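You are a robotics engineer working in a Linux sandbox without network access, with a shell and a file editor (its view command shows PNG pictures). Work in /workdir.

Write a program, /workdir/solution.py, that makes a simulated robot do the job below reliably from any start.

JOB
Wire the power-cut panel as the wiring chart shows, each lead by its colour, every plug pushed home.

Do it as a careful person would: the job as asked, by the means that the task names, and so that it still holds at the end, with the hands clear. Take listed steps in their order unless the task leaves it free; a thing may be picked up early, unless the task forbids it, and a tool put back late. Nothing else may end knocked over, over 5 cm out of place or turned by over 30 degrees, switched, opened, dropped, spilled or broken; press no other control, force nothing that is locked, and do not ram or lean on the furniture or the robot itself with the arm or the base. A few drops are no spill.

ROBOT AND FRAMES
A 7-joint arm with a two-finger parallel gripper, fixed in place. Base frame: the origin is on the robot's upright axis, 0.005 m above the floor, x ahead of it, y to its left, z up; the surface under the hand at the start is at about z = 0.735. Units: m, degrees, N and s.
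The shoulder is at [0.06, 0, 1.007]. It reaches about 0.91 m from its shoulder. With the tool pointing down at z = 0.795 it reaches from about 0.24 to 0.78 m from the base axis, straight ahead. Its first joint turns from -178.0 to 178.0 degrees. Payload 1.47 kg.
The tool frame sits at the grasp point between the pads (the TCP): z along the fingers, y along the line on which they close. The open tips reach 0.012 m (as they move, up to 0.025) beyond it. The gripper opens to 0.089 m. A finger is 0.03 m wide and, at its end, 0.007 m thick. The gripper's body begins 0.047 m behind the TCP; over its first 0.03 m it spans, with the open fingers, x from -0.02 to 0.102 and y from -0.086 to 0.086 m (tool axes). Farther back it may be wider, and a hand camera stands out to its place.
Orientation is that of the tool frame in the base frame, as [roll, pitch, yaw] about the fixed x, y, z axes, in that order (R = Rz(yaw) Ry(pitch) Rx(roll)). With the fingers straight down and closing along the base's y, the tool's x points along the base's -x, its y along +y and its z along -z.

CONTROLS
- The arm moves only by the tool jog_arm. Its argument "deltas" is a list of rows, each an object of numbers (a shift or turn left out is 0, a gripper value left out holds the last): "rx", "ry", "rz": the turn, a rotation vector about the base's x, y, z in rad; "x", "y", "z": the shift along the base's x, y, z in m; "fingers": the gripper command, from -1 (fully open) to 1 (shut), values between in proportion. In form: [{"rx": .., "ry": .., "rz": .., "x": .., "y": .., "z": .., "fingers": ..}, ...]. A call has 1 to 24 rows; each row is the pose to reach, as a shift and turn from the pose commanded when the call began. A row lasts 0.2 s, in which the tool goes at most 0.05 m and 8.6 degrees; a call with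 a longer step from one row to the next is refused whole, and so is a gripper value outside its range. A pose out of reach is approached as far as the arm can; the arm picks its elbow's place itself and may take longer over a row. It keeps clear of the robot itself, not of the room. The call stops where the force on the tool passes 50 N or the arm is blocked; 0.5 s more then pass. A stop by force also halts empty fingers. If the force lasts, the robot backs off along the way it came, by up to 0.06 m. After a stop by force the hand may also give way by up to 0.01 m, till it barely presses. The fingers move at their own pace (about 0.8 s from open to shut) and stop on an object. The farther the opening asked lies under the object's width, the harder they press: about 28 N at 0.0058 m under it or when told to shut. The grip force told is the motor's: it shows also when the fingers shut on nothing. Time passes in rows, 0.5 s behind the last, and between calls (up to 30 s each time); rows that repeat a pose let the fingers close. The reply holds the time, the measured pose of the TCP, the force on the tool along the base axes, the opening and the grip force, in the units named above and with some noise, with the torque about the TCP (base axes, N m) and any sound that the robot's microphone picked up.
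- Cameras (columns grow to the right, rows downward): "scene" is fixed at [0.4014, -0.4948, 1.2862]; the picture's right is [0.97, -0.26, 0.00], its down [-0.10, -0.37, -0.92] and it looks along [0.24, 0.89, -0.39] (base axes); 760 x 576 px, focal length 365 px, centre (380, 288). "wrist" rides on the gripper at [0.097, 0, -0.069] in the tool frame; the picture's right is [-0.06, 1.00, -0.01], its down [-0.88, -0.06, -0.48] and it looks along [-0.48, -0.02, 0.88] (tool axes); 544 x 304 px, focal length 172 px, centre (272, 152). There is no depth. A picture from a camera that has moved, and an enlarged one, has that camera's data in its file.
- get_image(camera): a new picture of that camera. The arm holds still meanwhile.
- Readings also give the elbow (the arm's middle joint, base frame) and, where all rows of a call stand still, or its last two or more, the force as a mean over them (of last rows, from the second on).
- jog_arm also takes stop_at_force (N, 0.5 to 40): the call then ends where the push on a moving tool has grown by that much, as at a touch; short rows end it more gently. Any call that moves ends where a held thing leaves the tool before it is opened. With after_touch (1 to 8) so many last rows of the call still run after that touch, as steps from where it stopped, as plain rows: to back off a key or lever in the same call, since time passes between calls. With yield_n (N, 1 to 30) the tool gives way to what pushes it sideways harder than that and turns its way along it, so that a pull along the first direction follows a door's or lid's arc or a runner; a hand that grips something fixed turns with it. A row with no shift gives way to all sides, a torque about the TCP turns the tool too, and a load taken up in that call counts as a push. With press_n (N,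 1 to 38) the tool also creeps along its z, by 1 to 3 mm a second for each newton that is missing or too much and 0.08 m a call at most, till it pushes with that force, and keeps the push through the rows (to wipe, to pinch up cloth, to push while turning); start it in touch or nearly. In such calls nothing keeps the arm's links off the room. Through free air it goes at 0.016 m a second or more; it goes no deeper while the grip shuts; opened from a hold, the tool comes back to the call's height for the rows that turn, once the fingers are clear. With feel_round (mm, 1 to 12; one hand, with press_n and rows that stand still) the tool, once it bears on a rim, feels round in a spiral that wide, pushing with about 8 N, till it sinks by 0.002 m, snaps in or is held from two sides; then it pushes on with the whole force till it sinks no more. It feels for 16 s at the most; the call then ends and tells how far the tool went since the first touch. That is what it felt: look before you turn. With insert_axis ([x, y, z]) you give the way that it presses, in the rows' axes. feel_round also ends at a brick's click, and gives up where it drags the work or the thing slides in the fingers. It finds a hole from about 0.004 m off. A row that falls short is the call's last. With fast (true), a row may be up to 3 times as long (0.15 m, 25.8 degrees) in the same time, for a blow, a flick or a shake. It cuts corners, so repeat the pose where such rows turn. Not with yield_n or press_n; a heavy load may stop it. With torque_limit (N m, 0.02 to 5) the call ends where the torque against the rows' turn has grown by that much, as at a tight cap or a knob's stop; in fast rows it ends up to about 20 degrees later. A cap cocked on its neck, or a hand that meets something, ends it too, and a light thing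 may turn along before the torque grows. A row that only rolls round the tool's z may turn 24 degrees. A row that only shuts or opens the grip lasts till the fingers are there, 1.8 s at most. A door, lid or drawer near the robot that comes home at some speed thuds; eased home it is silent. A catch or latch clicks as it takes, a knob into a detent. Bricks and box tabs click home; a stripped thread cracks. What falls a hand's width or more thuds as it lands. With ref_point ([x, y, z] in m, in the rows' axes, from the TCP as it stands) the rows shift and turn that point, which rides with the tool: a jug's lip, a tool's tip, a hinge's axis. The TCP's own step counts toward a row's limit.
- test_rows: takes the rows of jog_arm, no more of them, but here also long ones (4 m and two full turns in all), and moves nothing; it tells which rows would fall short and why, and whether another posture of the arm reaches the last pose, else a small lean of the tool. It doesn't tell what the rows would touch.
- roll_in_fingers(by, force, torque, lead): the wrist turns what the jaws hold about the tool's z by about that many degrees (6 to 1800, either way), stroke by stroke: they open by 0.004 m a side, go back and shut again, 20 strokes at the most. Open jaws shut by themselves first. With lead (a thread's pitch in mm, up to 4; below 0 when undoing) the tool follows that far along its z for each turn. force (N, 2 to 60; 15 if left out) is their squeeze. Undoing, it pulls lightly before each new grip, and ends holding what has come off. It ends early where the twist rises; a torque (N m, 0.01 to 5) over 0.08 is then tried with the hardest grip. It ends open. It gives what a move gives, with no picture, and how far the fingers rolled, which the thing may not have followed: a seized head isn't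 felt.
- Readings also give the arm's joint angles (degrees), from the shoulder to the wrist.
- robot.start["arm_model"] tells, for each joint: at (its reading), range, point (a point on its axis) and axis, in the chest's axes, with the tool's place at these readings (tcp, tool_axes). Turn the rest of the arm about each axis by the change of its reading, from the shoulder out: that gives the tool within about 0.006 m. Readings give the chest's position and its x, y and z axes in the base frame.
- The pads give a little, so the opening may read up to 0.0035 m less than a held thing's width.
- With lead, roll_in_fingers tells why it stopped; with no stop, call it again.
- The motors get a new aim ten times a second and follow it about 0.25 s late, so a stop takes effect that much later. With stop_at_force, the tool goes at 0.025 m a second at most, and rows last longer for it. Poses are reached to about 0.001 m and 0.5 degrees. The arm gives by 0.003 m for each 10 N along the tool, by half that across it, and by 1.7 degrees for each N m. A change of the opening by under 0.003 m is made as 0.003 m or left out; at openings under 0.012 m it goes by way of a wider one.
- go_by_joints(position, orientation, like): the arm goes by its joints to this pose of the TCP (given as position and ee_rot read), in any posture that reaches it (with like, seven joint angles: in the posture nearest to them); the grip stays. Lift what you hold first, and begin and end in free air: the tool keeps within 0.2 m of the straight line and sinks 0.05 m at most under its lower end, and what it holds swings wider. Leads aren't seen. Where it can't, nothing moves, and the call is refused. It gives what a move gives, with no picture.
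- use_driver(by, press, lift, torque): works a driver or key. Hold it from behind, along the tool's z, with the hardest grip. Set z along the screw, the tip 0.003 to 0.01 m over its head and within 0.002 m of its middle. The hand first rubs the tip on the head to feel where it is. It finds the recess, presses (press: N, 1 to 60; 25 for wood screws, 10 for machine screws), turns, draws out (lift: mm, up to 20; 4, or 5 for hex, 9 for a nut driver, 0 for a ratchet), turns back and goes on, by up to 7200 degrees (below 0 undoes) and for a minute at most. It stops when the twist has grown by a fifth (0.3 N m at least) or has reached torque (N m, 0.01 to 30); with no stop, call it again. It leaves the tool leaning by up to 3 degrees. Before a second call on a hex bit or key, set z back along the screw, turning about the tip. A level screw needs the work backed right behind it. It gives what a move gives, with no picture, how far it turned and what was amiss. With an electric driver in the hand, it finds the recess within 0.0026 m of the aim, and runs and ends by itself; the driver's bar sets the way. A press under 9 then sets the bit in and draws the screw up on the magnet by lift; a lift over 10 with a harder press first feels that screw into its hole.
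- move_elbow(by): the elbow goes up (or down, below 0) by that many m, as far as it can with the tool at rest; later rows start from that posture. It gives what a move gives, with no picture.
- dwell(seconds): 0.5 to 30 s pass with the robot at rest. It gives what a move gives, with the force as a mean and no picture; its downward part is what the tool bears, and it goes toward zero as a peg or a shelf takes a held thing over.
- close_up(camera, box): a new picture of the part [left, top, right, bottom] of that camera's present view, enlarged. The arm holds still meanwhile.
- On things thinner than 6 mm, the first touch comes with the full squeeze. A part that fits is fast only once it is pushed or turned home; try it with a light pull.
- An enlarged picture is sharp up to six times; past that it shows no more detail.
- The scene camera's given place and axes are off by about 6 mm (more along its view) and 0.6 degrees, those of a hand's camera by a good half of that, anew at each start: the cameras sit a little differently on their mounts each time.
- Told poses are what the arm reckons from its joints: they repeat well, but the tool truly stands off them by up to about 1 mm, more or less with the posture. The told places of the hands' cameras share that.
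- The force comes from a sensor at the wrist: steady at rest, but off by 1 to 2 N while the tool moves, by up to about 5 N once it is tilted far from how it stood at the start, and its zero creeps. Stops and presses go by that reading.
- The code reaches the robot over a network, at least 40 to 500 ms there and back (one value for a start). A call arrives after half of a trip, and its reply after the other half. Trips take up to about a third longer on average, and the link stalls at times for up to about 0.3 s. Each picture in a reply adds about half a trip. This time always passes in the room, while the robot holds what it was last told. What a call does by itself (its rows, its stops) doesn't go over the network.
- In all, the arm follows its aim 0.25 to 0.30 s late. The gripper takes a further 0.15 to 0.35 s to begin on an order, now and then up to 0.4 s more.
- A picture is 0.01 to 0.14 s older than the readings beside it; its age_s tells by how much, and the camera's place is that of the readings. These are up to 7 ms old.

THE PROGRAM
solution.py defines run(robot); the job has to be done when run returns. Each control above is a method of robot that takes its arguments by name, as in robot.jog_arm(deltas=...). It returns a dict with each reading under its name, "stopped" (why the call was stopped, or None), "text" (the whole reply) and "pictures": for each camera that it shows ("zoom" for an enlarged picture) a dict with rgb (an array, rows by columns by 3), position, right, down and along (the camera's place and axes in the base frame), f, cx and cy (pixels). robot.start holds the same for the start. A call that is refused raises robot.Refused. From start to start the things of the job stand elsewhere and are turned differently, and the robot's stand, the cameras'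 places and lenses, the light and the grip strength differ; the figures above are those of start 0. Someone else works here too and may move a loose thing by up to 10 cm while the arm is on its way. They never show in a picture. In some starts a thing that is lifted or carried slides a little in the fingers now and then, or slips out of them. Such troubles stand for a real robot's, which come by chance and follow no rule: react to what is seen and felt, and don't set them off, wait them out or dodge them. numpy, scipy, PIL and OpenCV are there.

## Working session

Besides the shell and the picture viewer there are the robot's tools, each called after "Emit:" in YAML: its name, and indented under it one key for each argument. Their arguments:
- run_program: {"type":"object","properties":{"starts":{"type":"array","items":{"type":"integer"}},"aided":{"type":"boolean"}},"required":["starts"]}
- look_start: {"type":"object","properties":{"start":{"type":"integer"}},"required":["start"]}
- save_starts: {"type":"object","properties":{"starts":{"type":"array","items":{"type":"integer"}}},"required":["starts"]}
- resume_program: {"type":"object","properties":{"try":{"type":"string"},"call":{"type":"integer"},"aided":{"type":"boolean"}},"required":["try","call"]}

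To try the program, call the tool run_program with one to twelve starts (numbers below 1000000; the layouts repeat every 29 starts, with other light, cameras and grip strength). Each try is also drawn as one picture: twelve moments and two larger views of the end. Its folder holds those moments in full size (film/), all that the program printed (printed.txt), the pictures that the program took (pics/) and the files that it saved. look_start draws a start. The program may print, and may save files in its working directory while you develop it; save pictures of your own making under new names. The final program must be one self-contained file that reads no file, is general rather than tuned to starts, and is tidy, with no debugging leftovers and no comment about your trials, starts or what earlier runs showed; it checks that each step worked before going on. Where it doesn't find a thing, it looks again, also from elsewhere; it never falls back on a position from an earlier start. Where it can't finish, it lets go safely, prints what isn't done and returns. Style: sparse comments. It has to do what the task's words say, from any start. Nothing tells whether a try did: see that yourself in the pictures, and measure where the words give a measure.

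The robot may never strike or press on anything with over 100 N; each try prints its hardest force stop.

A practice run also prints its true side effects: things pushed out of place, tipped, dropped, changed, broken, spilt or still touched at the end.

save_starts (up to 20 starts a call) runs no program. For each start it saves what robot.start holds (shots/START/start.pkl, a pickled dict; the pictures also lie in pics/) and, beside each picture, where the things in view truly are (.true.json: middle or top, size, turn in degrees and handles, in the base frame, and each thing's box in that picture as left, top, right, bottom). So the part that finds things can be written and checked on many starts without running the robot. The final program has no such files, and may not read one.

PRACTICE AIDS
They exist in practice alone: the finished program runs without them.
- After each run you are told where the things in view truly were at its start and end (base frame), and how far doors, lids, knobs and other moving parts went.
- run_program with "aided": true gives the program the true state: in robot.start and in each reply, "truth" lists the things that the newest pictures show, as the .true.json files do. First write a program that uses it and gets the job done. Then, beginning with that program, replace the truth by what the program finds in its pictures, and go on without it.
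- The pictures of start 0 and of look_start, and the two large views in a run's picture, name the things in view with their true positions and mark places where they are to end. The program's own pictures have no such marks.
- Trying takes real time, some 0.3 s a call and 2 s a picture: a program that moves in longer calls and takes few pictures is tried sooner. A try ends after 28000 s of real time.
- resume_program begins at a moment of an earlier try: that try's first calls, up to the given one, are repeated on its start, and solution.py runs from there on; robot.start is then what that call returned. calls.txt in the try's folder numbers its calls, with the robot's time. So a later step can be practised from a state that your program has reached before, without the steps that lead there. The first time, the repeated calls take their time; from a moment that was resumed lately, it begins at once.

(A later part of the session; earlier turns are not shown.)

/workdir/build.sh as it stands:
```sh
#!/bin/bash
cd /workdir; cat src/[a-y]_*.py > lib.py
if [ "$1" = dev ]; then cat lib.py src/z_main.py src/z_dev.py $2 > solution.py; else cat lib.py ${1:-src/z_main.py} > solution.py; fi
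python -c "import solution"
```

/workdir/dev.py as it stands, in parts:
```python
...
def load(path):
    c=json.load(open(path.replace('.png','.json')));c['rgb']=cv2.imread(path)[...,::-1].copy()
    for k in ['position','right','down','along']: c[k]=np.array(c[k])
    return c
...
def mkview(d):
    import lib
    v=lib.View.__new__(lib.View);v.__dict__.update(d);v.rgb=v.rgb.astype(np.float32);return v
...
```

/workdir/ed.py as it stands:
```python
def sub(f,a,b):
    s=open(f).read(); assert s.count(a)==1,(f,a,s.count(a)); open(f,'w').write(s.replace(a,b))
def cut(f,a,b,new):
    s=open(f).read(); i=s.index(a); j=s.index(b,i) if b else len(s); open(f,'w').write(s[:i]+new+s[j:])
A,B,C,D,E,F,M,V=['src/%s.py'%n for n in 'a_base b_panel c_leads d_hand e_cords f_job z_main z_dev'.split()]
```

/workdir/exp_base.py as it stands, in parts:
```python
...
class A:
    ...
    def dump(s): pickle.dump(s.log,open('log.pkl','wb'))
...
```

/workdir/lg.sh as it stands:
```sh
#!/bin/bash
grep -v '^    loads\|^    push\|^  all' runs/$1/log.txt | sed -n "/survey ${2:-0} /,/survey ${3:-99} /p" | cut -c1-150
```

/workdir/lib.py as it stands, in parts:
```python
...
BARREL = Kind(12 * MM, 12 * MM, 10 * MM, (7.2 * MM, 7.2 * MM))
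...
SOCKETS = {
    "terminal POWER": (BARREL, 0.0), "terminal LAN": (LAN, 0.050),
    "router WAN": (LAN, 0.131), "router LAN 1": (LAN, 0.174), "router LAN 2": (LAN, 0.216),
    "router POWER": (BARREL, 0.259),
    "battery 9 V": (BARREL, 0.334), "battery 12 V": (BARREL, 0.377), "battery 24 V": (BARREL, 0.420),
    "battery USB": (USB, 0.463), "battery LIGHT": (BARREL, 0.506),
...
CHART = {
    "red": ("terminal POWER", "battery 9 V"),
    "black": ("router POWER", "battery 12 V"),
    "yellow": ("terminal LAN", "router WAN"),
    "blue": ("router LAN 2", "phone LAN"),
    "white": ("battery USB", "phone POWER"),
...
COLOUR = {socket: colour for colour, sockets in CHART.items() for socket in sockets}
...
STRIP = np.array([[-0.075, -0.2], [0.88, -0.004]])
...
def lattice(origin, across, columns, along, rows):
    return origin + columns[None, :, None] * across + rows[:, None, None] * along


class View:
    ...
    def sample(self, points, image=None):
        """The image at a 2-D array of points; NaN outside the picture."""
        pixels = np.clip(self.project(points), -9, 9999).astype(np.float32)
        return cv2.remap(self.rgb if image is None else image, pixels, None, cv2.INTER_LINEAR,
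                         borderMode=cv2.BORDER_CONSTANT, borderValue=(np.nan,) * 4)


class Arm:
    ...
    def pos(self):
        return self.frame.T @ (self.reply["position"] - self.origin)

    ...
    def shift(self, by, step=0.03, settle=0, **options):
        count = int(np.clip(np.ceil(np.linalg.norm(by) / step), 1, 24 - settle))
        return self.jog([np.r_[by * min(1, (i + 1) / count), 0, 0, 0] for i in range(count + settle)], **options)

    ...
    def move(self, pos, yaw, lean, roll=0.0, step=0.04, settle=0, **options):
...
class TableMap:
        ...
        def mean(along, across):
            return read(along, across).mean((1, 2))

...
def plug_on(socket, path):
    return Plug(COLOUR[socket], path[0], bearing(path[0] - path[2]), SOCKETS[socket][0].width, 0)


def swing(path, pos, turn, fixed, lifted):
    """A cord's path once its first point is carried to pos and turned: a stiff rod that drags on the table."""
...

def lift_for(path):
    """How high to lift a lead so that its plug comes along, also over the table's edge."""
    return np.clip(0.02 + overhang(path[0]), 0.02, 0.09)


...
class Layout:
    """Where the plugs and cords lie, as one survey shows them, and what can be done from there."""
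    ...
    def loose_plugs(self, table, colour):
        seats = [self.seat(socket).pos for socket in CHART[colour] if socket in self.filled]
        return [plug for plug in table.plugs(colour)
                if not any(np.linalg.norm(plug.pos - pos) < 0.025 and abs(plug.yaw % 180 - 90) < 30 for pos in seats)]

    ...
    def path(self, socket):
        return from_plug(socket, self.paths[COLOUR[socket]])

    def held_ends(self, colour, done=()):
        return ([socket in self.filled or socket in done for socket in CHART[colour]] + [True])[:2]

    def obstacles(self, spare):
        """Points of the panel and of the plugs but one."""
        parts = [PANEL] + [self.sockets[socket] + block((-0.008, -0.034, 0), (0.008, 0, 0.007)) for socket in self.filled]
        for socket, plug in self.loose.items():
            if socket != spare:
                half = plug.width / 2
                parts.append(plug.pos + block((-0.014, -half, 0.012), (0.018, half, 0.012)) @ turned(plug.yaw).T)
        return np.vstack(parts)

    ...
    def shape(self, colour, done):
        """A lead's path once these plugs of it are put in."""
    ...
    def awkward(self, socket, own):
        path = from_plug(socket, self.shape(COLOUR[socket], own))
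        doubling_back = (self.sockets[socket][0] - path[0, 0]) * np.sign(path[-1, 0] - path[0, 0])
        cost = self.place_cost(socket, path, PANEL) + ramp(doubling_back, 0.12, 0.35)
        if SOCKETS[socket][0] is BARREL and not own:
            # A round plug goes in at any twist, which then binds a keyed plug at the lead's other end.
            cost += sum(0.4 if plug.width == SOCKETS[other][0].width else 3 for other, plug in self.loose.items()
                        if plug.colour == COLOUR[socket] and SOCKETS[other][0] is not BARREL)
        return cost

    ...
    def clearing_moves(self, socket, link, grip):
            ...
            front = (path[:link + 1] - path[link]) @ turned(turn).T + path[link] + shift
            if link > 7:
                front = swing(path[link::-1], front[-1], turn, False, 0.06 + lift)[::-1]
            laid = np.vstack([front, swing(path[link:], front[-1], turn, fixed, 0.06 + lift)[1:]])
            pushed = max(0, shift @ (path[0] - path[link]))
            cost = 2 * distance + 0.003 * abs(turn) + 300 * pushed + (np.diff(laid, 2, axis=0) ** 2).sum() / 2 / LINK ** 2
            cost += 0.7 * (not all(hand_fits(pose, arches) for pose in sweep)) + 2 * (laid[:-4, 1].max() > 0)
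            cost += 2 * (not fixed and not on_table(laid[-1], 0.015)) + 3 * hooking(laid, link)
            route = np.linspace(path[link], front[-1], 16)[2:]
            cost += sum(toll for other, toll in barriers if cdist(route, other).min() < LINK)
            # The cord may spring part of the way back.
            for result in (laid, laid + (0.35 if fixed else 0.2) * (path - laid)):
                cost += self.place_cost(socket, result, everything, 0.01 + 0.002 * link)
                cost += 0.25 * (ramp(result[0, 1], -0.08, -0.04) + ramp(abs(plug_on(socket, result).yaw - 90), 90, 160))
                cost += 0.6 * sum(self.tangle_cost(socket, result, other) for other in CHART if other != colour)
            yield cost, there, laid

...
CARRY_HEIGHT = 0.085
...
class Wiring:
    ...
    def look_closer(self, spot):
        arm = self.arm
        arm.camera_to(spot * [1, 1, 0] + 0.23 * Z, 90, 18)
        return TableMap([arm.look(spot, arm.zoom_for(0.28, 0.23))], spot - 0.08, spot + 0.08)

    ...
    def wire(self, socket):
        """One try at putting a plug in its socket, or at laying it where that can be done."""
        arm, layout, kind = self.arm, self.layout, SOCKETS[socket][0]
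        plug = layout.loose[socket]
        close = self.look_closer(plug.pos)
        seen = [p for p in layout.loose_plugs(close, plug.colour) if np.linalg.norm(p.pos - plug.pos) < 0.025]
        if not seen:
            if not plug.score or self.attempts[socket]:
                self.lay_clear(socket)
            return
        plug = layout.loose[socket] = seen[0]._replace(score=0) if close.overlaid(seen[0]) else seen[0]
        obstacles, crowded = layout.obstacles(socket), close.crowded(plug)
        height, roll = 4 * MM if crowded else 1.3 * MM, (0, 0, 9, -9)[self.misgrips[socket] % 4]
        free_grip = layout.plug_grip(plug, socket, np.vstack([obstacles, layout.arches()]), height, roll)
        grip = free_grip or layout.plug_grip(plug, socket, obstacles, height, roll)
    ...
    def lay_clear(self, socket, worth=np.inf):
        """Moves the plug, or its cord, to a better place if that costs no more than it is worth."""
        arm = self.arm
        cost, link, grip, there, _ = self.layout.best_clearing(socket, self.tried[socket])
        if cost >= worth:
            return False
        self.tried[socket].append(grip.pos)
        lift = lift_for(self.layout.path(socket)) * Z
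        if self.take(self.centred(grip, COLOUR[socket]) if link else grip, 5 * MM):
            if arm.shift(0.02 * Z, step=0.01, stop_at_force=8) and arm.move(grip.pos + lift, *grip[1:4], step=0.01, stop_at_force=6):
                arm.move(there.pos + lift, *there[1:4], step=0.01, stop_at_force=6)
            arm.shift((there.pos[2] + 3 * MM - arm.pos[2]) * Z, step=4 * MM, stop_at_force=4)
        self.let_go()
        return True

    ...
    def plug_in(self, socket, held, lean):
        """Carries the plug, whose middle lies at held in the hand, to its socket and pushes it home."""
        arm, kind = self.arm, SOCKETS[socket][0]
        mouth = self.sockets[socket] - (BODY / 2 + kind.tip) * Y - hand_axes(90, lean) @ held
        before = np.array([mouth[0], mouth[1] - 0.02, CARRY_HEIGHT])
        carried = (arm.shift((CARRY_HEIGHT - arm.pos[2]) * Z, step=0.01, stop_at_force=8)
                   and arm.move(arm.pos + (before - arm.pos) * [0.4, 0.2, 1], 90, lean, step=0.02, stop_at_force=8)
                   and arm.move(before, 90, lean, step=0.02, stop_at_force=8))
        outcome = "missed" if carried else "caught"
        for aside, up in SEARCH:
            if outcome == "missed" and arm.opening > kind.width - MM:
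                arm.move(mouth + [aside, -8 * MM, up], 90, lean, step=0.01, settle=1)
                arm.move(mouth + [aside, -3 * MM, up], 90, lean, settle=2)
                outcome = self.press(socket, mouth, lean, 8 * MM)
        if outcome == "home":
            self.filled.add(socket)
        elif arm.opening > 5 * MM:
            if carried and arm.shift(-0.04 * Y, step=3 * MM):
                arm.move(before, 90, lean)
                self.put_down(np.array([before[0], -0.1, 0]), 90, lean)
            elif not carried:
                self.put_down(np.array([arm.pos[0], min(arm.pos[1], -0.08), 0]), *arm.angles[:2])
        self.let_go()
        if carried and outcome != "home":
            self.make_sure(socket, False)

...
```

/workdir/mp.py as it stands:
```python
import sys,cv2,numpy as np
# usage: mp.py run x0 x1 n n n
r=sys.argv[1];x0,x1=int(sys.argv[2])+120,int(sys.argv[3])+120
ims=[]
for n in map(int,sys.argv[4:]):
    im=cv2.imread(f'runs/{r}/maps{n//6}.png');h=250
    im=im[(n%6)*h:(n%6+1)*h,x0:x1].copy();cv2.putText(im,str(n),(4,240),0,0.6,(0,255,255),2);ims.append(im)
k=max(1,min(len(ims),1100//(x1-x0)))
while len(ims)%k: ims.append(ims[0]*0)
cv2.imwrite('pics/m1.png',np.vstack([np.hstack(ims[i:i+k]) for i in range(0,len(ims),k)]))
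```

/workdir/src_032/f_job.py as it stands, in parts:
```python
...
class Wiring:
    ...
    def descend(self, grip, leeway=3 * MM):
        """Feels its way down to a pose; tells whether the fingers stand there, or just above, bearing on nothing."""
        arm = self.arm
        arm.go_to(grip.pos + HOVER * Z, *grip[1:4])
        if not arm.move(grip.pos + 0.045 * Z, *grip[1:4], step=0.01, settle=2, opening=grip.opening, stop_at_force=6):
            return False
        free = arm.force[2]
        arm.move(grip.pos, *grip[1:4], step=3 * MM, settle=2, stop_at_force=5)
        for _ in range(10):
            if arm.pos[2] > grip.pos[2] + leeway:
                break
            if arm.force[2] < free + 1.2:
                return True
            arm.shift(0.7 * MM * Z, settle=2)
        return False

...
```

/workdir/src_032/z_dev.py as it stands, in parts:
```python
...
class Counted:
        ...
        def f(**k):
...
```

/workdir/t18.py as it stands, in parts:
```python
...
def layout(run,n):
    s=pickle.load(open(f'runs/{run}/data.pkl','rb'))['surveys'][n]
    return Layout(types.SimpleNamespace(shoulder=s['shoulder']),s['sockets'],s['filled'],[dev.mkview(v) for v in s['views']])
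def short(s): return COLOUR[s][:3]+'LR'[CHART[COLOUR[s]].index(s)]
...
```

View /workdir/pics/m1.png

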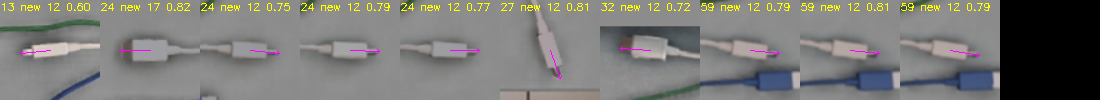

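```bash
cd /workdir && cat > t29.py <<'EOF'
from t18 import *
from multiprocessing import Pool
AUG={'x1.12':lambda a:a*1.12,'x0.6':lambda a:a*.6,'blur':lambda a:cv2.GaussianBlur(a,None,.9),'noise':lambda a:a+np.random.normal(0,5,a.shape),'pale':lambda a:a*.75+.25*a.mean(2,keepdims=True),'gam':lambda a:255*(a/255)**.75}
def one(f):
    s=pickle.load(open(f,'rb'))['surveys'][0];out=[]
    def lay(fn):
        vs=[dev.mkview(v) for v in s['views']]
        for v in vs: v.rgb=np.clip(fn(v.rgb.astype(np.float32)),0,255).astype(np.float32)
        return Layout(types.SimpleNamespace(shoulder=s['shoulder']),s['sockets'],s['filled'],vs),vs
    L,vs=lay(lambda a:a)
    level=[int(np.nanmedian(v.sample(lattice(v.pos*[1,0,0],X,np.arange(-.1,.1,.01),Y,np.arange(-.18,-.03,.01))).mean(2))) for v in vs]
    out+=['base:'+short(k) for k,p in L.loose.items() if not p.score]
    for n,fn in AUG.items():
        M,_=lay(fn)
        bad=[short(k) for k,p in L.loose.items() if p.score and (not M.loose[k].score or np.linalg.norm(M.loose[k].pos-p.pos)>.004)]
        if bad: out.append(n+':'+','.join(bad))
    return max(level),min(level),f.split('start')[1].split('/')[0],out
if __name__=='__main__':
    cv2.setNumThreads(1)
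    R=sorted(Pool(2).map(one,sorted(glob.glob('runs/0[23][023]_*/data.pkl'))))
    print([r[0] for r in R])
    for r in R:
        if r[3]: print(*r[:3],*r[3])
EOF
time python t29.py
```

```text
multiprocessing.pool.RemoteTraceback: 
"""
Traceback (most recent call last):
  File "/workdir/t29.py", line 5, in one
    s=pickle.load(open(f,'rb'))['surveys'][0];out=[]
      ~~~~~~~~~~~~~~~~~~~~~~~~~~~~~~~~~~~~^^^
IndexError: list index out of range
"""

The above exception was the direct cause of the following exception:

Traceback (most recent call last):
  File "/workdir/t29.py", line 20, in <module>
    R=sorted(Pool(2).map(one,sorted(glob.glob('runs/0[23][023]_*/data.pkl'))))
             ~~~~~~~~~~~^^^^^^^^^^^^^^^^^^^^^^^^^^^^^^^^^^^^^^^^^^^^^^^^^^^^^
IndexError: list index out of range

real	2m33.260s
user	4m36.735s
sys	0m2.614s
```

```bash
cd /workdir && ./lg.sh 032_start41 13 21 | cut -c1-130; python mp.py 032_start41 -120 910 14 15 16 19
```

```text
--- survey 13 call 380 greL whiL:1.1 bluR:8.4 whiR redR
wire greL green12(505,-108,179;0.65) 
  take [511 -109 28] [180 8 0] True dz 0.5 o 12.0 call 386
  press home 16 N lean 8.0
--- survey 14 call 410 whiL:0.5 redR bluR:8.4 whiR
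wire whiL white17(566,-127,180;0.88) 
  take [572 -127 28] [180 8 0] True dz 0.2 o 17.2 call 416
  press home 20 N lean 8.6
--- survey 15 call 440 bluR:8.1 redR whiR
wire bluR blue15(225,-411,-90;0.00) 
      refused go_by_joints it found no way there; nothing moved
      short [-55 97 54] [45.9, -104.9, -6.0, 179.0, -8.9, 89.2, 9.2]
  clear 17.6 link 23 to [210 -94 26] 161 plug [271 -270 0]
  take [210 -194 26] [91 0 0] True dz 0.1 o 3.2 call 449
      ! row 5: touch6 [210 -191 86] [-0.   5.2 -1.7]
--- survey 16 call 463 redR bluR:8.3 whiR
wire redR red12(447,-127,17;0.77) 
  take [440 -129 31] [17 8 0] True dz -0.3 o 12.0 call 469
  press home 17 N lean 7.9
--- survey 17 call 493 bluR:8.1 whiR
wire bluR blue15(224,-410,-90;0.00) 
      refused go_by_joints it found no way there; nothing moved
      short [55 33 19] [-2.5, -112.3, -38.0, 180.9, -26.9, 97.4, -35.3]
  clear 17.6 link 23 to [210 -92 26] 163 plug [274 -266 0]
      refused go_by_joints it found no way there; nothing moved
      ! row 17: touch5 [211 -192 29] [-0.2 -0.4  2.4]
  take [211 -192 26] [93 0 0] True dz 3.5 o 3.6 call 504
      ! row 6: touch6 [211 -189 90] [-0.1  4.6 -1.5]
      ! row 16: touch4 [211 -191 28] [-0.2  0.   0.9]
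--- survey 18 call 518 whiR bluR:8.2
wire whiR white12(661,-162,-34;0.79) 
  take [656 -158 31] [-32 8 0] True dz 0.4 o 12.0 call 524
  press home 10 N lean 8.2
--- survey 19 call 546 bluR:8.1
wire bluR blue15(225,-409,-90;0.00) 
      refused go_by_joints it found no way there; nothing moved
      short [-54 95 53] [45.4, -105.1, -6.6, 179.1, -9.1, 89.3, 9.0]
  clear 18.0 link 22 to [212 -96 26] 168 plug [282 -263 0]
      ! row 17: touch5 [212 -195 29] [0.3 0.  1. ]
  take [212 -196 26] [98 0 0] True dz 3.2 o 3.6 call 555
      ! row 6: touch6 [213 -193 92] [ 0.3  3.5 -1.5]
      ! row 16: touch4 [212 -195 28] [ 0.1 -0.1  0.5]
--- survey 20 call 569 bluR:8.1
wire bluR blue15(231,-408,-90;0.00) 
      refused go_by_joints it found no way there; nothing moved
      short [49 31 17] [-0.1, -115.4, -39.9, 181.1, -29.5, 99.6, -32.3]
  clear 17.7 link 22 to [220 -105 30] 172 plug [289 -262 0]
      refused go_by_joints it found no way there; nothing moved
      short [56 -161 17] [6.9, -115.9, -40.6, 181.1, -31.9, 99.3, -25.9]
  take [220 -205 30] [102 28 0] True dz -0.0 o 3.2 call 579
      ! row 5: touch6 [219 -202 89] [ 0.3  5.5 -1.9]
--- survey 21 call 593 bluR:8.1
```

View /workdir/pics/m1.png

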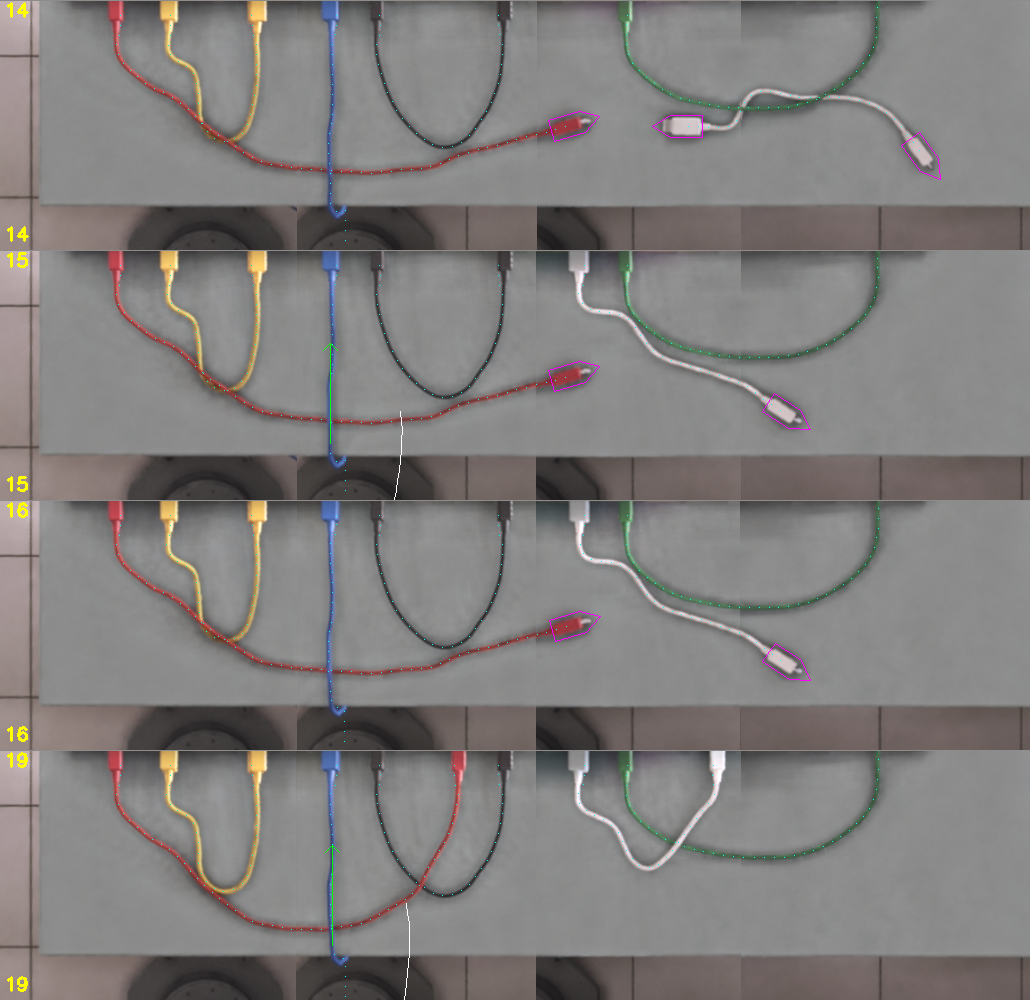

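```bash
cd /workdir && sed -i "s/    s=pickle.load(open(f,'rb'))\['surveys'\]\[0\];out=\[\]/    s=pickle.load(open(f,'rb'))['surveys'];out=[]\n    if not s: return 0,0,'',[]\n    s=s[0]/" t29.py && (python t29.py > /tmp/t29.txt 2>&1 &) ; ./lg.sh 032_start41 11 13 | cut -c1-130; ./lg.sh 032_start43 9 15 | cut -c1-130; python mp.py 032_start41 -120 910 12; cp pics/m1.png pics/m2.png; python mp.py 032_start43 -120 910 10 11 13; python -c "
import cv2,numpy as np
cv2.imwrite('pics/m1.png',np.vstack([cv2.imread('pics/m2.png'),cv2.imread('pics/m1.png')]))"
```

```text
--- survey 11 call 328 bluL:0.5 redR:2.0 greL whiL:1.2 whiR:0.8 bluR
wire bluL blue15(75,-162,162;0.73) 
      refused go_by_joints it found no way there; nothing moved
  take [81 -164 31] [164 8 0] True dz 0.7 o 15.2 call 335
      !  heard: thud, thud [217 -54 85] [-0.6  0.1 -0.7]
  press home 14 N lean 7.8
--- survey 12 call 359 redR:2.0 greL whiL:1.2 bluR:8.6 whiR
wire redR red12(446,-97,16;0.78) pinned 1.0
  clear 0.4 link 0 to [447 -127 27] 16 plug [445 -127 0]
  take [447 -97 27] [16 0 0] True dz 0.7 o 12.0 call 365
--- survey 13 call 380 greL whiL:1.1 bluR:8.4 whiR redR
--- survey 9 call 297 blaR:1.0 bluL:9.3 blaL:3.3 redR greL
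wire blaR black12(336,-36,-32;0.88) 
  clear 0.7 link 0 to [331 -101 30] 182 plug [335 -95 0]
  take [331 -41 30] [147 0 -14] True dz -0.1 o 13.3 call 303
--- survey 10 call 318 blaR bluL:9.3 blaL:3.4 redR greL
wire blaR black12(332,-96,-10;0.83) 
  take [324 -95 28] [-10 8 0] True dz -0.4 o 11.9 call 324
  press home 16 N lean 7.6
--- survey 11 call 347 bluL:9.1 redR blaL:1.2 greL
wire bluL blue15(657,-409,-90;0.00) 
  clear 15.5 link 24 to [719 -55 26] 160 plug [741 -237 0]
  take [644 -185 26] [90 0 0] True dz 0.4 o 2.7 call 355
      ! row 4: touch6 [644 -182 78] [ 0.   3.9 -1.9]
--- survey 12 call 369 bluL:9.1 redR blaL:1.2 greL
wire bluL blue15(655,-409,-90;0.00) 
  clear 19.7 link 25 to [644 -65 26] 91 plug [653 -311 0]
  take [645 -165 26] [91 0 0] True dz 0.1 o 2.7 call 377
      ! row 4: touch6 [644 -162 71] [-0.1  3.8 -2.2]
--- survey 13 call 391 bluL:9.1 redR blaL:1.2 greL
wire bluL blue15(651,-409,-90;0.00) 
  clear 14.3 link 22 to [720 -73 30] 165 plug [758 -238 0]
  take [645 -203 30] [95 28 0] True dz -0.0 o 2.7 call 399
      ! row 5: touch6 [645 -200 83] [-0.2  4.5 -2. ]
--- survey 14 call 413 bluL:9.1 redR blaL:1.2 greL
wire redR red12(459,-142,7;0.77) 
      refused go_by_joints it found no way there; nothing moved
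  take [453 -142 28] [6 8 0] True dz 0.3 o 11.9 call 420
  press home 21 N lean 8.1
--- survey 15 call 444 bluL:9.1 blaL:1.2 greL
```

View /workdir/pics/m1.png

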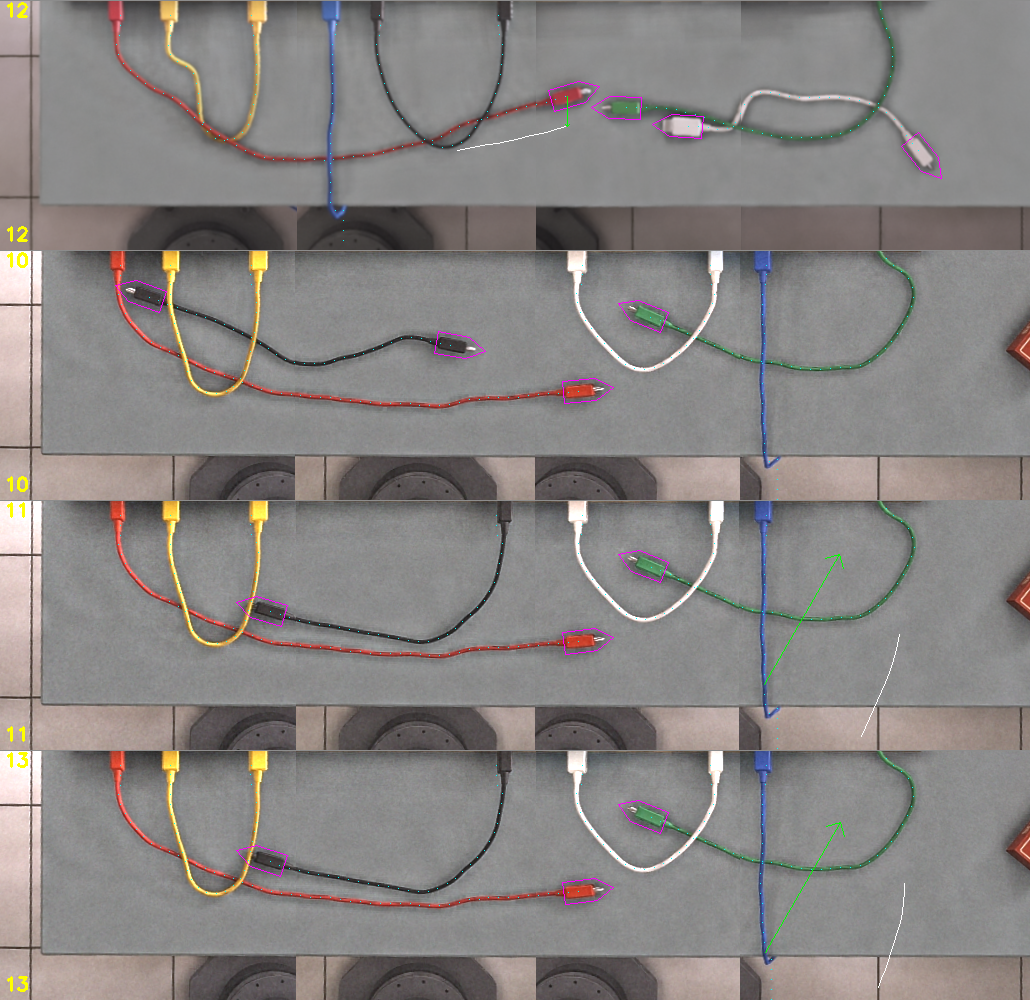

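```bash
cd /workdir && ./lg.sh 032_start43 7 9 | cut -c1-130;  grep -c thud runs/0[23][023]_*/log.txt | grep -v ':0'; python mp.py 032_start41 -120 910 11; cp pics/m1.png pics/m2.png; python mp.py 032_start43 -120 910 8; python -c "
import cv2,numpy as np
cv2.imwrite('pics/m1.png',np.vstack([cv2.imread('pics/m2.png'),cv2.imread('pics/m1.png')]))"
```

```text
--- survey 7 call 236 redL yelR:0.6 blaR:1.0 redR:0.3 bluL:9.8 blaL:1.3 greL
wire redL red12(22,-99,184;0.72) 
  take [28 -99 28] [184 8 0] True dz -0.3 o 11.9 call 242
  press home 10 N lean 7.6
--- survey 8 call 264 yelR blaR:1.0 redR bluL:9.6 blaL:1.3 greL
wire yelR yellow15(289,-118,4;0.69) 
      refused go_by_joints it found no way there; nothing moved
  take [282 -119 28] [4 8 0] True dz -0.1 o 15.0 call 271
  press home 20 N lean 8.5
--- survey 9 call 297 blaR:1.0 bluL:9.3 blaL:3.3 redR greL
runs/032_start41/log.txt:1
```

View /workdir/pics/m1.png

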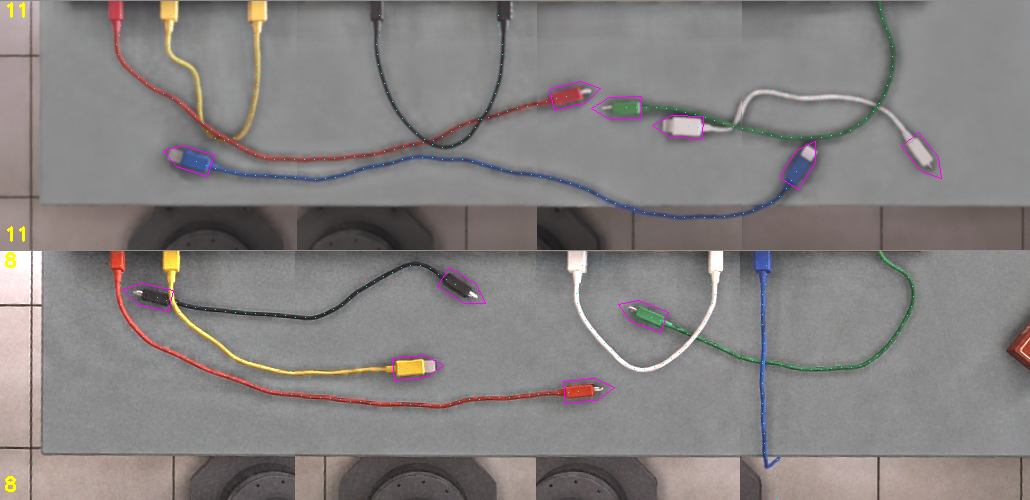

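```bash
cd /workdir && ./lg.sh 032_start43 0 2 | cut -c1-130;  python mp.py 032_start43 -120 910 0 1; cp pics/m1.png pics/m2.png; python mp.py 032_start41 -120 910 0; python -c "
import cv2,numpy as np
cv2.imwrite('pics/m1.png',np.vstack([cv2.imread('pics/m2.png'),cv2.imread('pics/m1.png')]))"; cat /tmp/t29.txt
```

```text
--- survey 0 call 39 whiL whiR:0.4 greL:2.3 bluR:1.1 yelL redL yelR:1.3 blaR:1.1 blaL:1.4 bluL:0.4 redR:1.1
      ! row 12: touch2 [368 -65 27] [-0.2  0.3  0.3]
wire whiL white17(450,-100,184;0.90) 
  take [455 -101 28] [181 8 0] True dz -0.3 o 17.3 call 49
  press home 32 N lean 3.7
--- survey 1 call 75 greL:1.9 whiR:0.6 bluR:1.1 yelL redL yelR:1.3 blaR:1.1 blaL:1.4 bluL:0.4 redR:0.9
wire greL green12(480,-33,155;0.78) 
  clear 1.1 link 6 to [588 -89 26] 158 plug [534 -64 0]
  take [537 -58 26] [158 0 0] True dz -0.1 o 3.1 call 83
--- survey 2 call 98 whiR:0.4 bluR:1.1 yelL redL yelR:1.3 blaR:1.1 blaL:3.6 bluL:0.3 redR:0.9 greL
```

View /workdir/pics/m1.png

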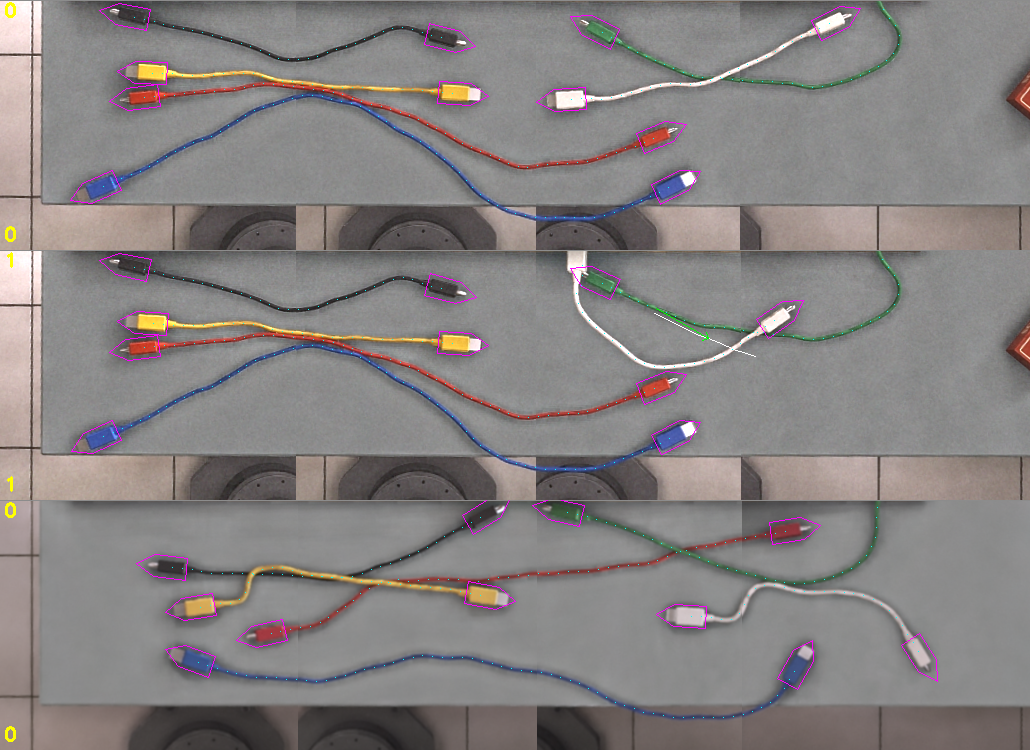

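```bash
cd /workdir && ./lg.sh 032_start43 3 5 | cut -c1-130;  python mp.py 032_start43 -120 910 3 4; cat /tmp/t29.txt; cat runs/020_start12/printed.txt runs/020_start14/printed.txt; grep -h -m1 'survey 0' runs/020_start1[24]/log.txt
```

```text
--- survey 3 call 129 bluR:1.1 yelL redL yelR:1.2 blaR:1.1 blaL:3.6 bluL:0.4 redR:1.1 greL
wire bluR blue15(550,-189,27;0.86) 
  take [544 -191 31] [27 8 0] True dz 0.8 o 15.3 call 135
  press home 15 N lean 8.4
--- survey 4 call 159 yelL redL yelR:0.4 blaR:1.1 bluL:9.8 blaL:3.6 redR:0.4 greL
wire yelL yellow15(31,-74,180;0.70) 
  clear 0.9 link 4 to [203 -151 26] 180 plug [162 -149 0]
  take [73 -75 26] [180 0 0] True dz 0.6 o 3.1 call 167
--- survey 5 call 182 blaL:1.6 bluL:9.3 yelL redL yelR:4.0 blaR redR:0.9 greL
All leads are wired as the chart shows, and every plug is home.
1 2 3 4 5 yelR~ 6 redR~ 7 redR~ 8 9 10 11
--- survey 0 call 39 blaL:0.4 yelL yelR:3.2 bluL:0.6 redL:0.4 redR:0.3 blaR:1.1 whiL greL:2.3 whiR:1.0 bluR
--- survey 0 call 39 greL whiL whiR:1.1 bluR:1.0 yelL redL yelR:1.2 blaR:1.1 blaL:1.4 bluL:0.4 redR:1.3
```

View /workdir/pics/m1.png

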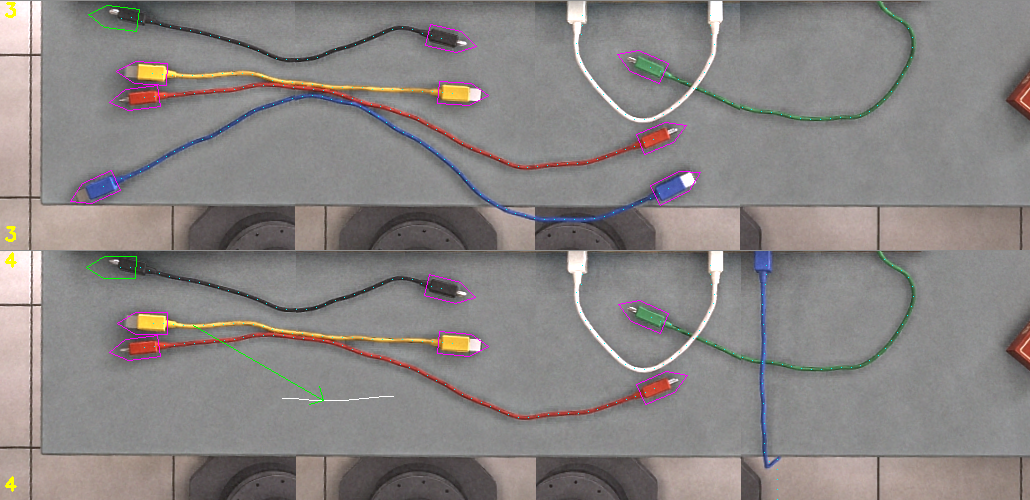

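```bash
cd /workdir && cat /tmp/t29.txt; cat > t30.py <<'EOF'
from t18 import *
import re,os
from multiprocessing import Pool
def one(f):
    d=pickle.load(open(f,'rb'))['surveys'];out=[];r=f.split('/')[1]
    for n in range(len(d)-1):
        new=d[n+1]['filled']-d[n]['filled']
        if len(new)!=1: continue
        so,=new;c=COLOUR[so]
        if c not in('red','blue') or set(CHART[c])&d[n]['filled']: continue
        A,B=layout(r,n),layout(r,n+1)
        out.append((r,n,so,A.path(so),B.path(so),A.seat(so).pos,[A.seat(s).pos for s in CHART[c] if s!=so][0]))
    return out
if __name__=='__main__':
    cv2.setNumThreads(1)
    if not os.path.exists('carry.pkl'): pickle.dump(sum(Pool(2).map(one,sorted(glob.glob('runs/0[23][023]_*/data.pkl'))),[]),open('carry.pkl','wb'))
    rows=[]
    for r,n,so,a,b,seat,seat2 in pickle.load(open('carry.pkl','rb')):
        turn=90-plug_on(so,a).yaw;p=swing(a,seat,turn,False,.25);mid=swing(a,a[0]+(seat-.035*Y-a[0])*[.4,.2,0],turn,False,.25)
        o=swing(a[::-1],seat2,90-plug_on(so,a[::-1]).yaw,False,.25)
        rows.append((b[:,1].min(),'%s:%d %s from(%.0f,%.0f) before %.0f mid %.0f pred %.0f real %.0f | other end first %.0f'%(r,n,short(so),*a[0,:2]*1e3,*(1e3*q[:,1].min() for q in (a,mid,p,b,o)))))
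    for r in sorted(rows)[:22]: print(r[1])
    print(len(rows))
EOF
python t30.py
```

```text
032_start41:11 bluL from(76,-162) before -218 mid -231 pred -239 real -409 | other end first -178
032_start43:3 bluR from(548,-189) before -220 mid -235 pred -162 real -409 | other end first -247
023_start22:14 bluL from(68,-148) before -242 mid -256 pred -248 real -248 | other end first -188
032_start45:3 redR from(580,-172) before -172 mid -240 pred -214 real -246 | other end first -160
020_start12:8 bluL from(78,-163) before -218 mid -231 pred -237 real -238 | other end first -180
020_start3:4 bluL from(73,-178) before -206 mid -242 pred -255 real -238 | other end first -173
030_start32:4 bluL from(75,-178) before -208 mid -241 pred -255 real -238 | other end first -173
032_start35:1 redR from(631,-114) before -122 mid -213 pred -217 real -234 | other end first -119
032_start40:5 bluR from(826,-146) before -164 mid -220 pred -206 real -234 | other end first -152
030_start50:17 bluR from(744,-128) before -234 mid -246 pred -232 real -232 | other end first -189
020_start11:10 bluR from(831,-146) before -165 mid -224 pred -213 real -232 | other end first -153
030_start51:10 bluL from(63,-148) before -218 mid -243 pred -235 real -230 | other end first -184
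032_start44:15 bluR from(809,-175) before -220 mid -256 pred -236 real -230 | other end first -189
030_start33:9 bluL from(124,-199) before -208 mid -251 pred -222 real -228 | other end first -199
023_start23:12 bluL from(177,-105) before -250 mid -239 pred -217 real -226 | other end first -223
030_start33:0 redR from(552,-124) before -133 mid -208 pred -204 real -226 | other end first -127
023_start26:7 bluR from(830,-130) before -182 mid -244 pred -250 real -220 | other end first -142
020_start15:4 redR from(588,-143) before -143 mid -208 pred -186 real -220 | other end first -128
032_start44:3 redR from(587,-143) before -143 mid -208 pred -183 real -220 | other end first -128
030_start48:8 redL from(50,-177) before -184 mid -221 pred -170 real -216 | other end first -191
032_start71:20 bluR from(772,-132) before -200 mid -223 pred -264 real -216 | other end first -143
023_start27:11 redR from(578,-159) before -204 mid -260 pred -238 real -214 | other end first -163
78
```

```bash
cd /workdir && cat /tmp/t29.txt; cat > p.py <<'EOF'
from ed import *
sub(E,'''def lift_for(path):''','''def spill(path):
    """The risk that a loop over the table's edge draws the lead's loose end down after it."""
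    return np.interp(max(map(overhang, path)), [-0.015, 0.035, 0.3], [0, 4, 9])


def lift_for(path):''')
sub(E,'''        if SOCKETS[socket][0] is BARREL and not own:
''','''        if not any(self.held_ends(COLOUR[socket], own)):
            cost += spill(self.shape(COLOUR[socket], (socket,)))
        if SOCKETS[socket][0] is BARREL and not own:
''')
sub(E,'''            route = np.linspace''','''            cost += max(0, spill(laid) - spill(path))
            route = np.linspace''')
sub(E,'''            if socket != spare:
''','''            if socket != spare and (plug.score or plug.colour != COLOUR[spare]):
''')
sub(F,'''        close = self.look_closer(plug.pos)
        seen = [p for p in layout.loose_plugs(close, plug.colour) if np.linalg.norm(p.pos - plug.pos) < 0.025]
''','''        close = self.look_closer(np.r_[np.clip(plug.pos[:2], *STRIP), 0])
        seen = [p for p in layout.loose_plugs(close, plug.colour) if np.linalg.norm(p.pos - plug.pos) < 0.025]
''')
sub(F,'''            if arm.shift(0.02 * Z, step=0.01, stop_at_force=8) and arm.move(grip.pos + lift, *grip[1:4], step=0.01, stop_at_force=6):
''','''            if (arm.shift(0.02 * Z, step=0.01, stop_at_force=8)
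                    and arm.move(0.7 * grip.pos + 0.3 * there.pos + lift, *grip[1:4], step=0.01, stop_at_force=6)):
''')
sub(F,'''        carried = (arm.shift((CARRY_HEIGHT - arm.pos[2]) * Z, step=0.01, stop_at_force=8)
''','''        inward = np.array([arm.pos[0], max(arm.pos[1], -0.09), CARRY_HEIGHT])
        carried = (arm.shift(0.025 * Z, step=0.01, stop_at_force=8)
                   and arm.move(inward, *arm.angles, step=0.02, stop_at_force=8)
''')
EOF
python p.py; ./build.sh dev; cat t24.py; grep -h -A1 '  take' runs/032_start{35,37,39,44,71}/log.txt | grep -v '^--' | paste - - | sed 's/.*\(True\|False\)/\1/; s/call [0-9]*//; s/  */ /g; s/\t loads//' | awk 'NR%3==0 || NF>14' | cut -c1-170
```

```text
[0, 104, 104, 121, 125, 127, 130, 131, 131, 132, 134, 135, 137, 137, 141, 141, 141, 141, 144, 147, 148, 148, 150, 152, 152, 157, 157, 161, 162, 166, 167, 168, 168, 170, 172, 172, 174, 190, 190, 202, 221]
104 92 43 x1.12:blaL blur:blaL noise:blaL
104 96 23 noise:blaL gam:blaR
121 103 46 base:blaL
125 110 51 base:redL
131 101 35 base:blaL
134 106 18 base:blaL
141 122 42 noise:blaL
148 138 50 noise:blaR
166 144 12 gam:blaR
202 192 27 x1.12:whiR
221 197 24 x1.12:whiL,whiR blur:whiR,greL
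from t18 import *
for r in sorted(glob.glob('runs/023*')):
    L=layout(r[5:],0);print(r[-2:],plan(L))
True dz -0.2 o 3.6  [ 0. -0. 0.1] [ 0. -0. 0.1]
True dz -0.5 o 3.2  [-0.1 -0.1 0. ] [-0.1 -0.1 0.1]
True dz 0.3 o 15.1  [-0. 0. 0.1] [ 0. -0.1 0.3]
True dz -0.2 o 12.0  [-0.2 0.1 0. ] [-0.1 -0. 0.1]
True dz 0.3 o 16.0  [ 0.1 -0.2 0.1] [ 0.1 -0.1 0.2]
True dz 0.1 o 12.2  [-0.2 -0. 0.1] [-0.2 -0. 0.3]
True dz 0.3 o 12.8  [-0. -0.1 -0. ] [ 0. -0.1 0.1]
True dz 0.7 o 17.3  [-0.2 -0.1 0.1] [-0.1 -0.1 0.3]
True dz -0.4 o 15.4  [-0.1 -0.2 -0.2] [-0. -0.2 0. ]
True dz -0.1 o 3.5  [-0.1 -0. 0.1] [-0.1 -0.2 0. ]
True dz 0.4 o 12.2  [ 0. -0.1 -0.1] [ 0.1 -0.1 -0. ]
True dz 2.1 o 14.7  [ 0.7 -0.2 3.1] [ 0.1 -0.3 2.8] [0.5 0.5 1. ] [-0.1 0.1 0.6]
True dz -0.0 o 12.2  [-0.1 -0.1 -0.1] [-0. -0.2 0. ]
True dz -0.2 o 12.2  [ 0.1 -0. -0.1] [ 0. -0.1 -0. ]
True dz -0.3 o 17.3  [-0. -0.2 0.1] [-0. -0.1 0.1]
True dz -0.0 o 15.4  [-0.1 -0.1 -0.1] [-0.1 0. 0.1]
True dz -0.0 o 3.2  [-0.2 0.1 0.2] [-0.2 0.1 0.1]
True dz -0.7 o 12.0  [-0.1 0.2 0.1] [-0. 0.1 0.1]
True dz -0.3 o 12.0  [0. 0.1 0.2] [-0.1 0. 0.2]
False dz 11.6 o 12.9  [-0.2 0. 1.5]
True dz -0.2 o 3.2  [ 0.1 -0.4 0.3] [ 0.1 -0.2 -0.3]
True dz 0.5 o 15.2  [ 0.1 0.1 -0.1] [ 0.1 0.1 -0. ]
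True dz -0.3 o 3.5  [-0. -0.1 0.4] [-0.2 -0.2 0.2]
True dz 1.9 o 15.2  [-0.1 -0.8 2.4] [ 0. -0.8 2.4] [-0. -0.4 0.8] [-0.1 -0.2 0.3]
True dz -0.0 o 3.1  [ 0.2 -0.1 -0.3] [ 0.3 -0.2 -0.3]
True dz 2.3 o 19.5  [-0.7 -0.1 1.8] [-0.1 0.5 2.7] [-0.1 0.6 1.2] [-0.4 0.5 0. ] [-0.4 0.5 0.1]
True dz 0.3 o 10.1  [-0.2 0.3 -0.1] [ 0.4 0.1 -0.1]
True dz 0.8 o 12.1  [-0. -0.2 -0. ] [-0. -0.3 0.1]
True dz -0.4 o 3.1  [0.4 0.3 0.6] [0.5 0.2 0.4]
True dz 1.1 o 2.7  [-0.1 0.5 1.3] [0.2 0.4 1.1] [0.4 0.2 0.4]
True dz -0.1 o 15.2  [ 0.3 -0.4 -0.3] [ 0.2 -0.3 -0.2]
```

```bash
cd /workdir && sed -i 's/free + 1.2/free + 0.9/' src/f_job.py; ./lg.sh 032_start71 6 20 | grep -v '^      r' | cut -c1-110; ./lg.sh 032_start44 16 17 | cut -c1-130; python mp.py 032_start71 500 860 7 8 9 11 13 15 16 18 19
```

```text
--- survey 6 call 208 whiL:0.4 whiR:0.3 greL:0.7 blaL bluL bluR redR:2.4
wire whiL white17(558,-84,189;0.87) 
  take [565 -84 31] [188 8 0] True dz 0.3 o 18.3 call 214
--- survey 7 call 225 whiL:0.4 whiR:0.3 greL:0.7 blaL bluL bluR redR:2.5
wire whiL white17(558,-82,188;0.88) 
  clear 1.3 link 0 to [522 -100 31] 8 plug [533 -97 0]
  take [548 -85 31] [8 28 0] True dz 2.3 o 19.5 call 234
--- survey 8 call 249 whiL whiR greL:0.7 blaL bluL bluR redR:2.5
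wire whiL white17(532,-96,188;0.87) 
  take [539 -95 31] [188 8 0] True dz 0.3 o 10.1 call 255
  topple
--- survey 9 call 271 whiL:0.4 whiR:0.3 greL:0.9 blaL bluL bluR redR:2.7
wire blaL black12(197,-77,127;0.83) 
  take [200 -83 28] [128 8 0] True dz -0.6 o 12.1 call 277
  press home 9 N lean 8.5
--- survey 10 call 299 whiL:0.4 whiR:0.3 greL:0.8 bluL bluR redR:0.4
wire whiL white12(530,-78,187;0.75) 
  take [536 -79 31] [186 8 0] True dz -0.0 o 10.1 call 305
  topple
--- survey 11 call 321 whiL:0.3 whiR:0.3 greL:0.8 bluL bluR redR:2.5
wire redR red12(464,-123,4;0.77) 
  take [459 -123 28] [4 8 0] True dz 0.8 o 12.1 call 327
  press home 7 N lean 7.7
--- survey 12 call 349 whiL whiR:0.3 bluL:1.8 greL:0.9 bluR
wire whiL white17(531,-85,188;0.70) 
  clear 1.2 link 0 to [469 -116 31] 7 plug [481 -115 0]
  not worth 1.0
  take [538 -85 31] [187 8 0] True dz -0.0 o 10.1 call 355
  topple
--- survey 13 call 371 whiL:0.4 whiR:0.3 bluL:1.8 greL:0.9 bluR
wire greL green12(446,-76,188;0.77) 
  take [452 -75 28] [190 8 0] True dz 0.4 o 12.1 call 377
  press home 10 N lean 6.7
--- survey 14 call 399 whiL:1.2 whiR bluL:1.8 bluR
wire whiL white17(530,-81,177;0.70) 
  overlaid
  clear 2.2 link 5 to [612 -83 26] -29 plug [572 -52 0]
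  take [582 -83 26] [6 0 0] True dz -0.4 o 3.1 call 407
      ! row 4: touch4 [611 -82 123] [-2.2  3.4 -1.1]
--- survey 15 call 426 whiL:0.7 whiR:0.9 bluR bluL:1.3
wire whiL white12(561,-67,151;0.88) 
  clear 1.5 link 0 to [587 -53 27] 150 plug [589 -53 0]
  not worth -0.5
  take [567 -71 28] [150 8 0] True dz 0.4 o 10.1 call 432
  topple
--- survey 16 call 448 whiL:1.2 whiR:0.6 bluR bluL:1.3
wire whiR white12(806,-84,-26;0.85) 
  clear 2.3 link 6 to [722 -96 28] 34 plug [779 -98 0]
  take [748 -81 28] [34 14 0] True dz 1.0 o 2.7 call 456
      ! row 5: touch4 [722 -97 31] [-0.1  0.7  2.7]
--- survey 17 call 471 whiL:1.2 whiR:0.6 bluR bluL:1.3
wire whiR white12(778,-113,-45;0.85) 
  clear 3.2 link 4 to [688 -110 30] -22 plug [725 -142 0]
  take [738 -84 30] [-22 28 0] True dz 1.1 o 2.7 call 480
--- survey 18 call 495 whiL whiR:2.0 bluR bluL:1.3
wire whiL white12(475,-85,188;0.80) 
  take [483 -85 28] [188 8 0] True dz -0.2 o 10.1 call 501
  topple
--- survey 19 call 517 whiL:0.4 whiR:1.1 bluR bluL:1.3
wire whiR white12(694,-163,-86;0.82) 
  take [694 -157 31] [-86 8 0] True dz 0.1 o 12.1 call 523
  press home 12 N lean 6.4
--- survey 20 call 547 whiL bluR bluL:1.2
--- survey 16 call 467 bluL
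wire bluL blue15(197,-128,172;0.83) 
  take [203 -128 28] [171 8 0] True dz 0.9 o 15.2 call 473
      ! row 6: the held thing left the tool [203 -128 84] [ 0.   0.  -0.4]
--- survey 17 call 485 bluL
```

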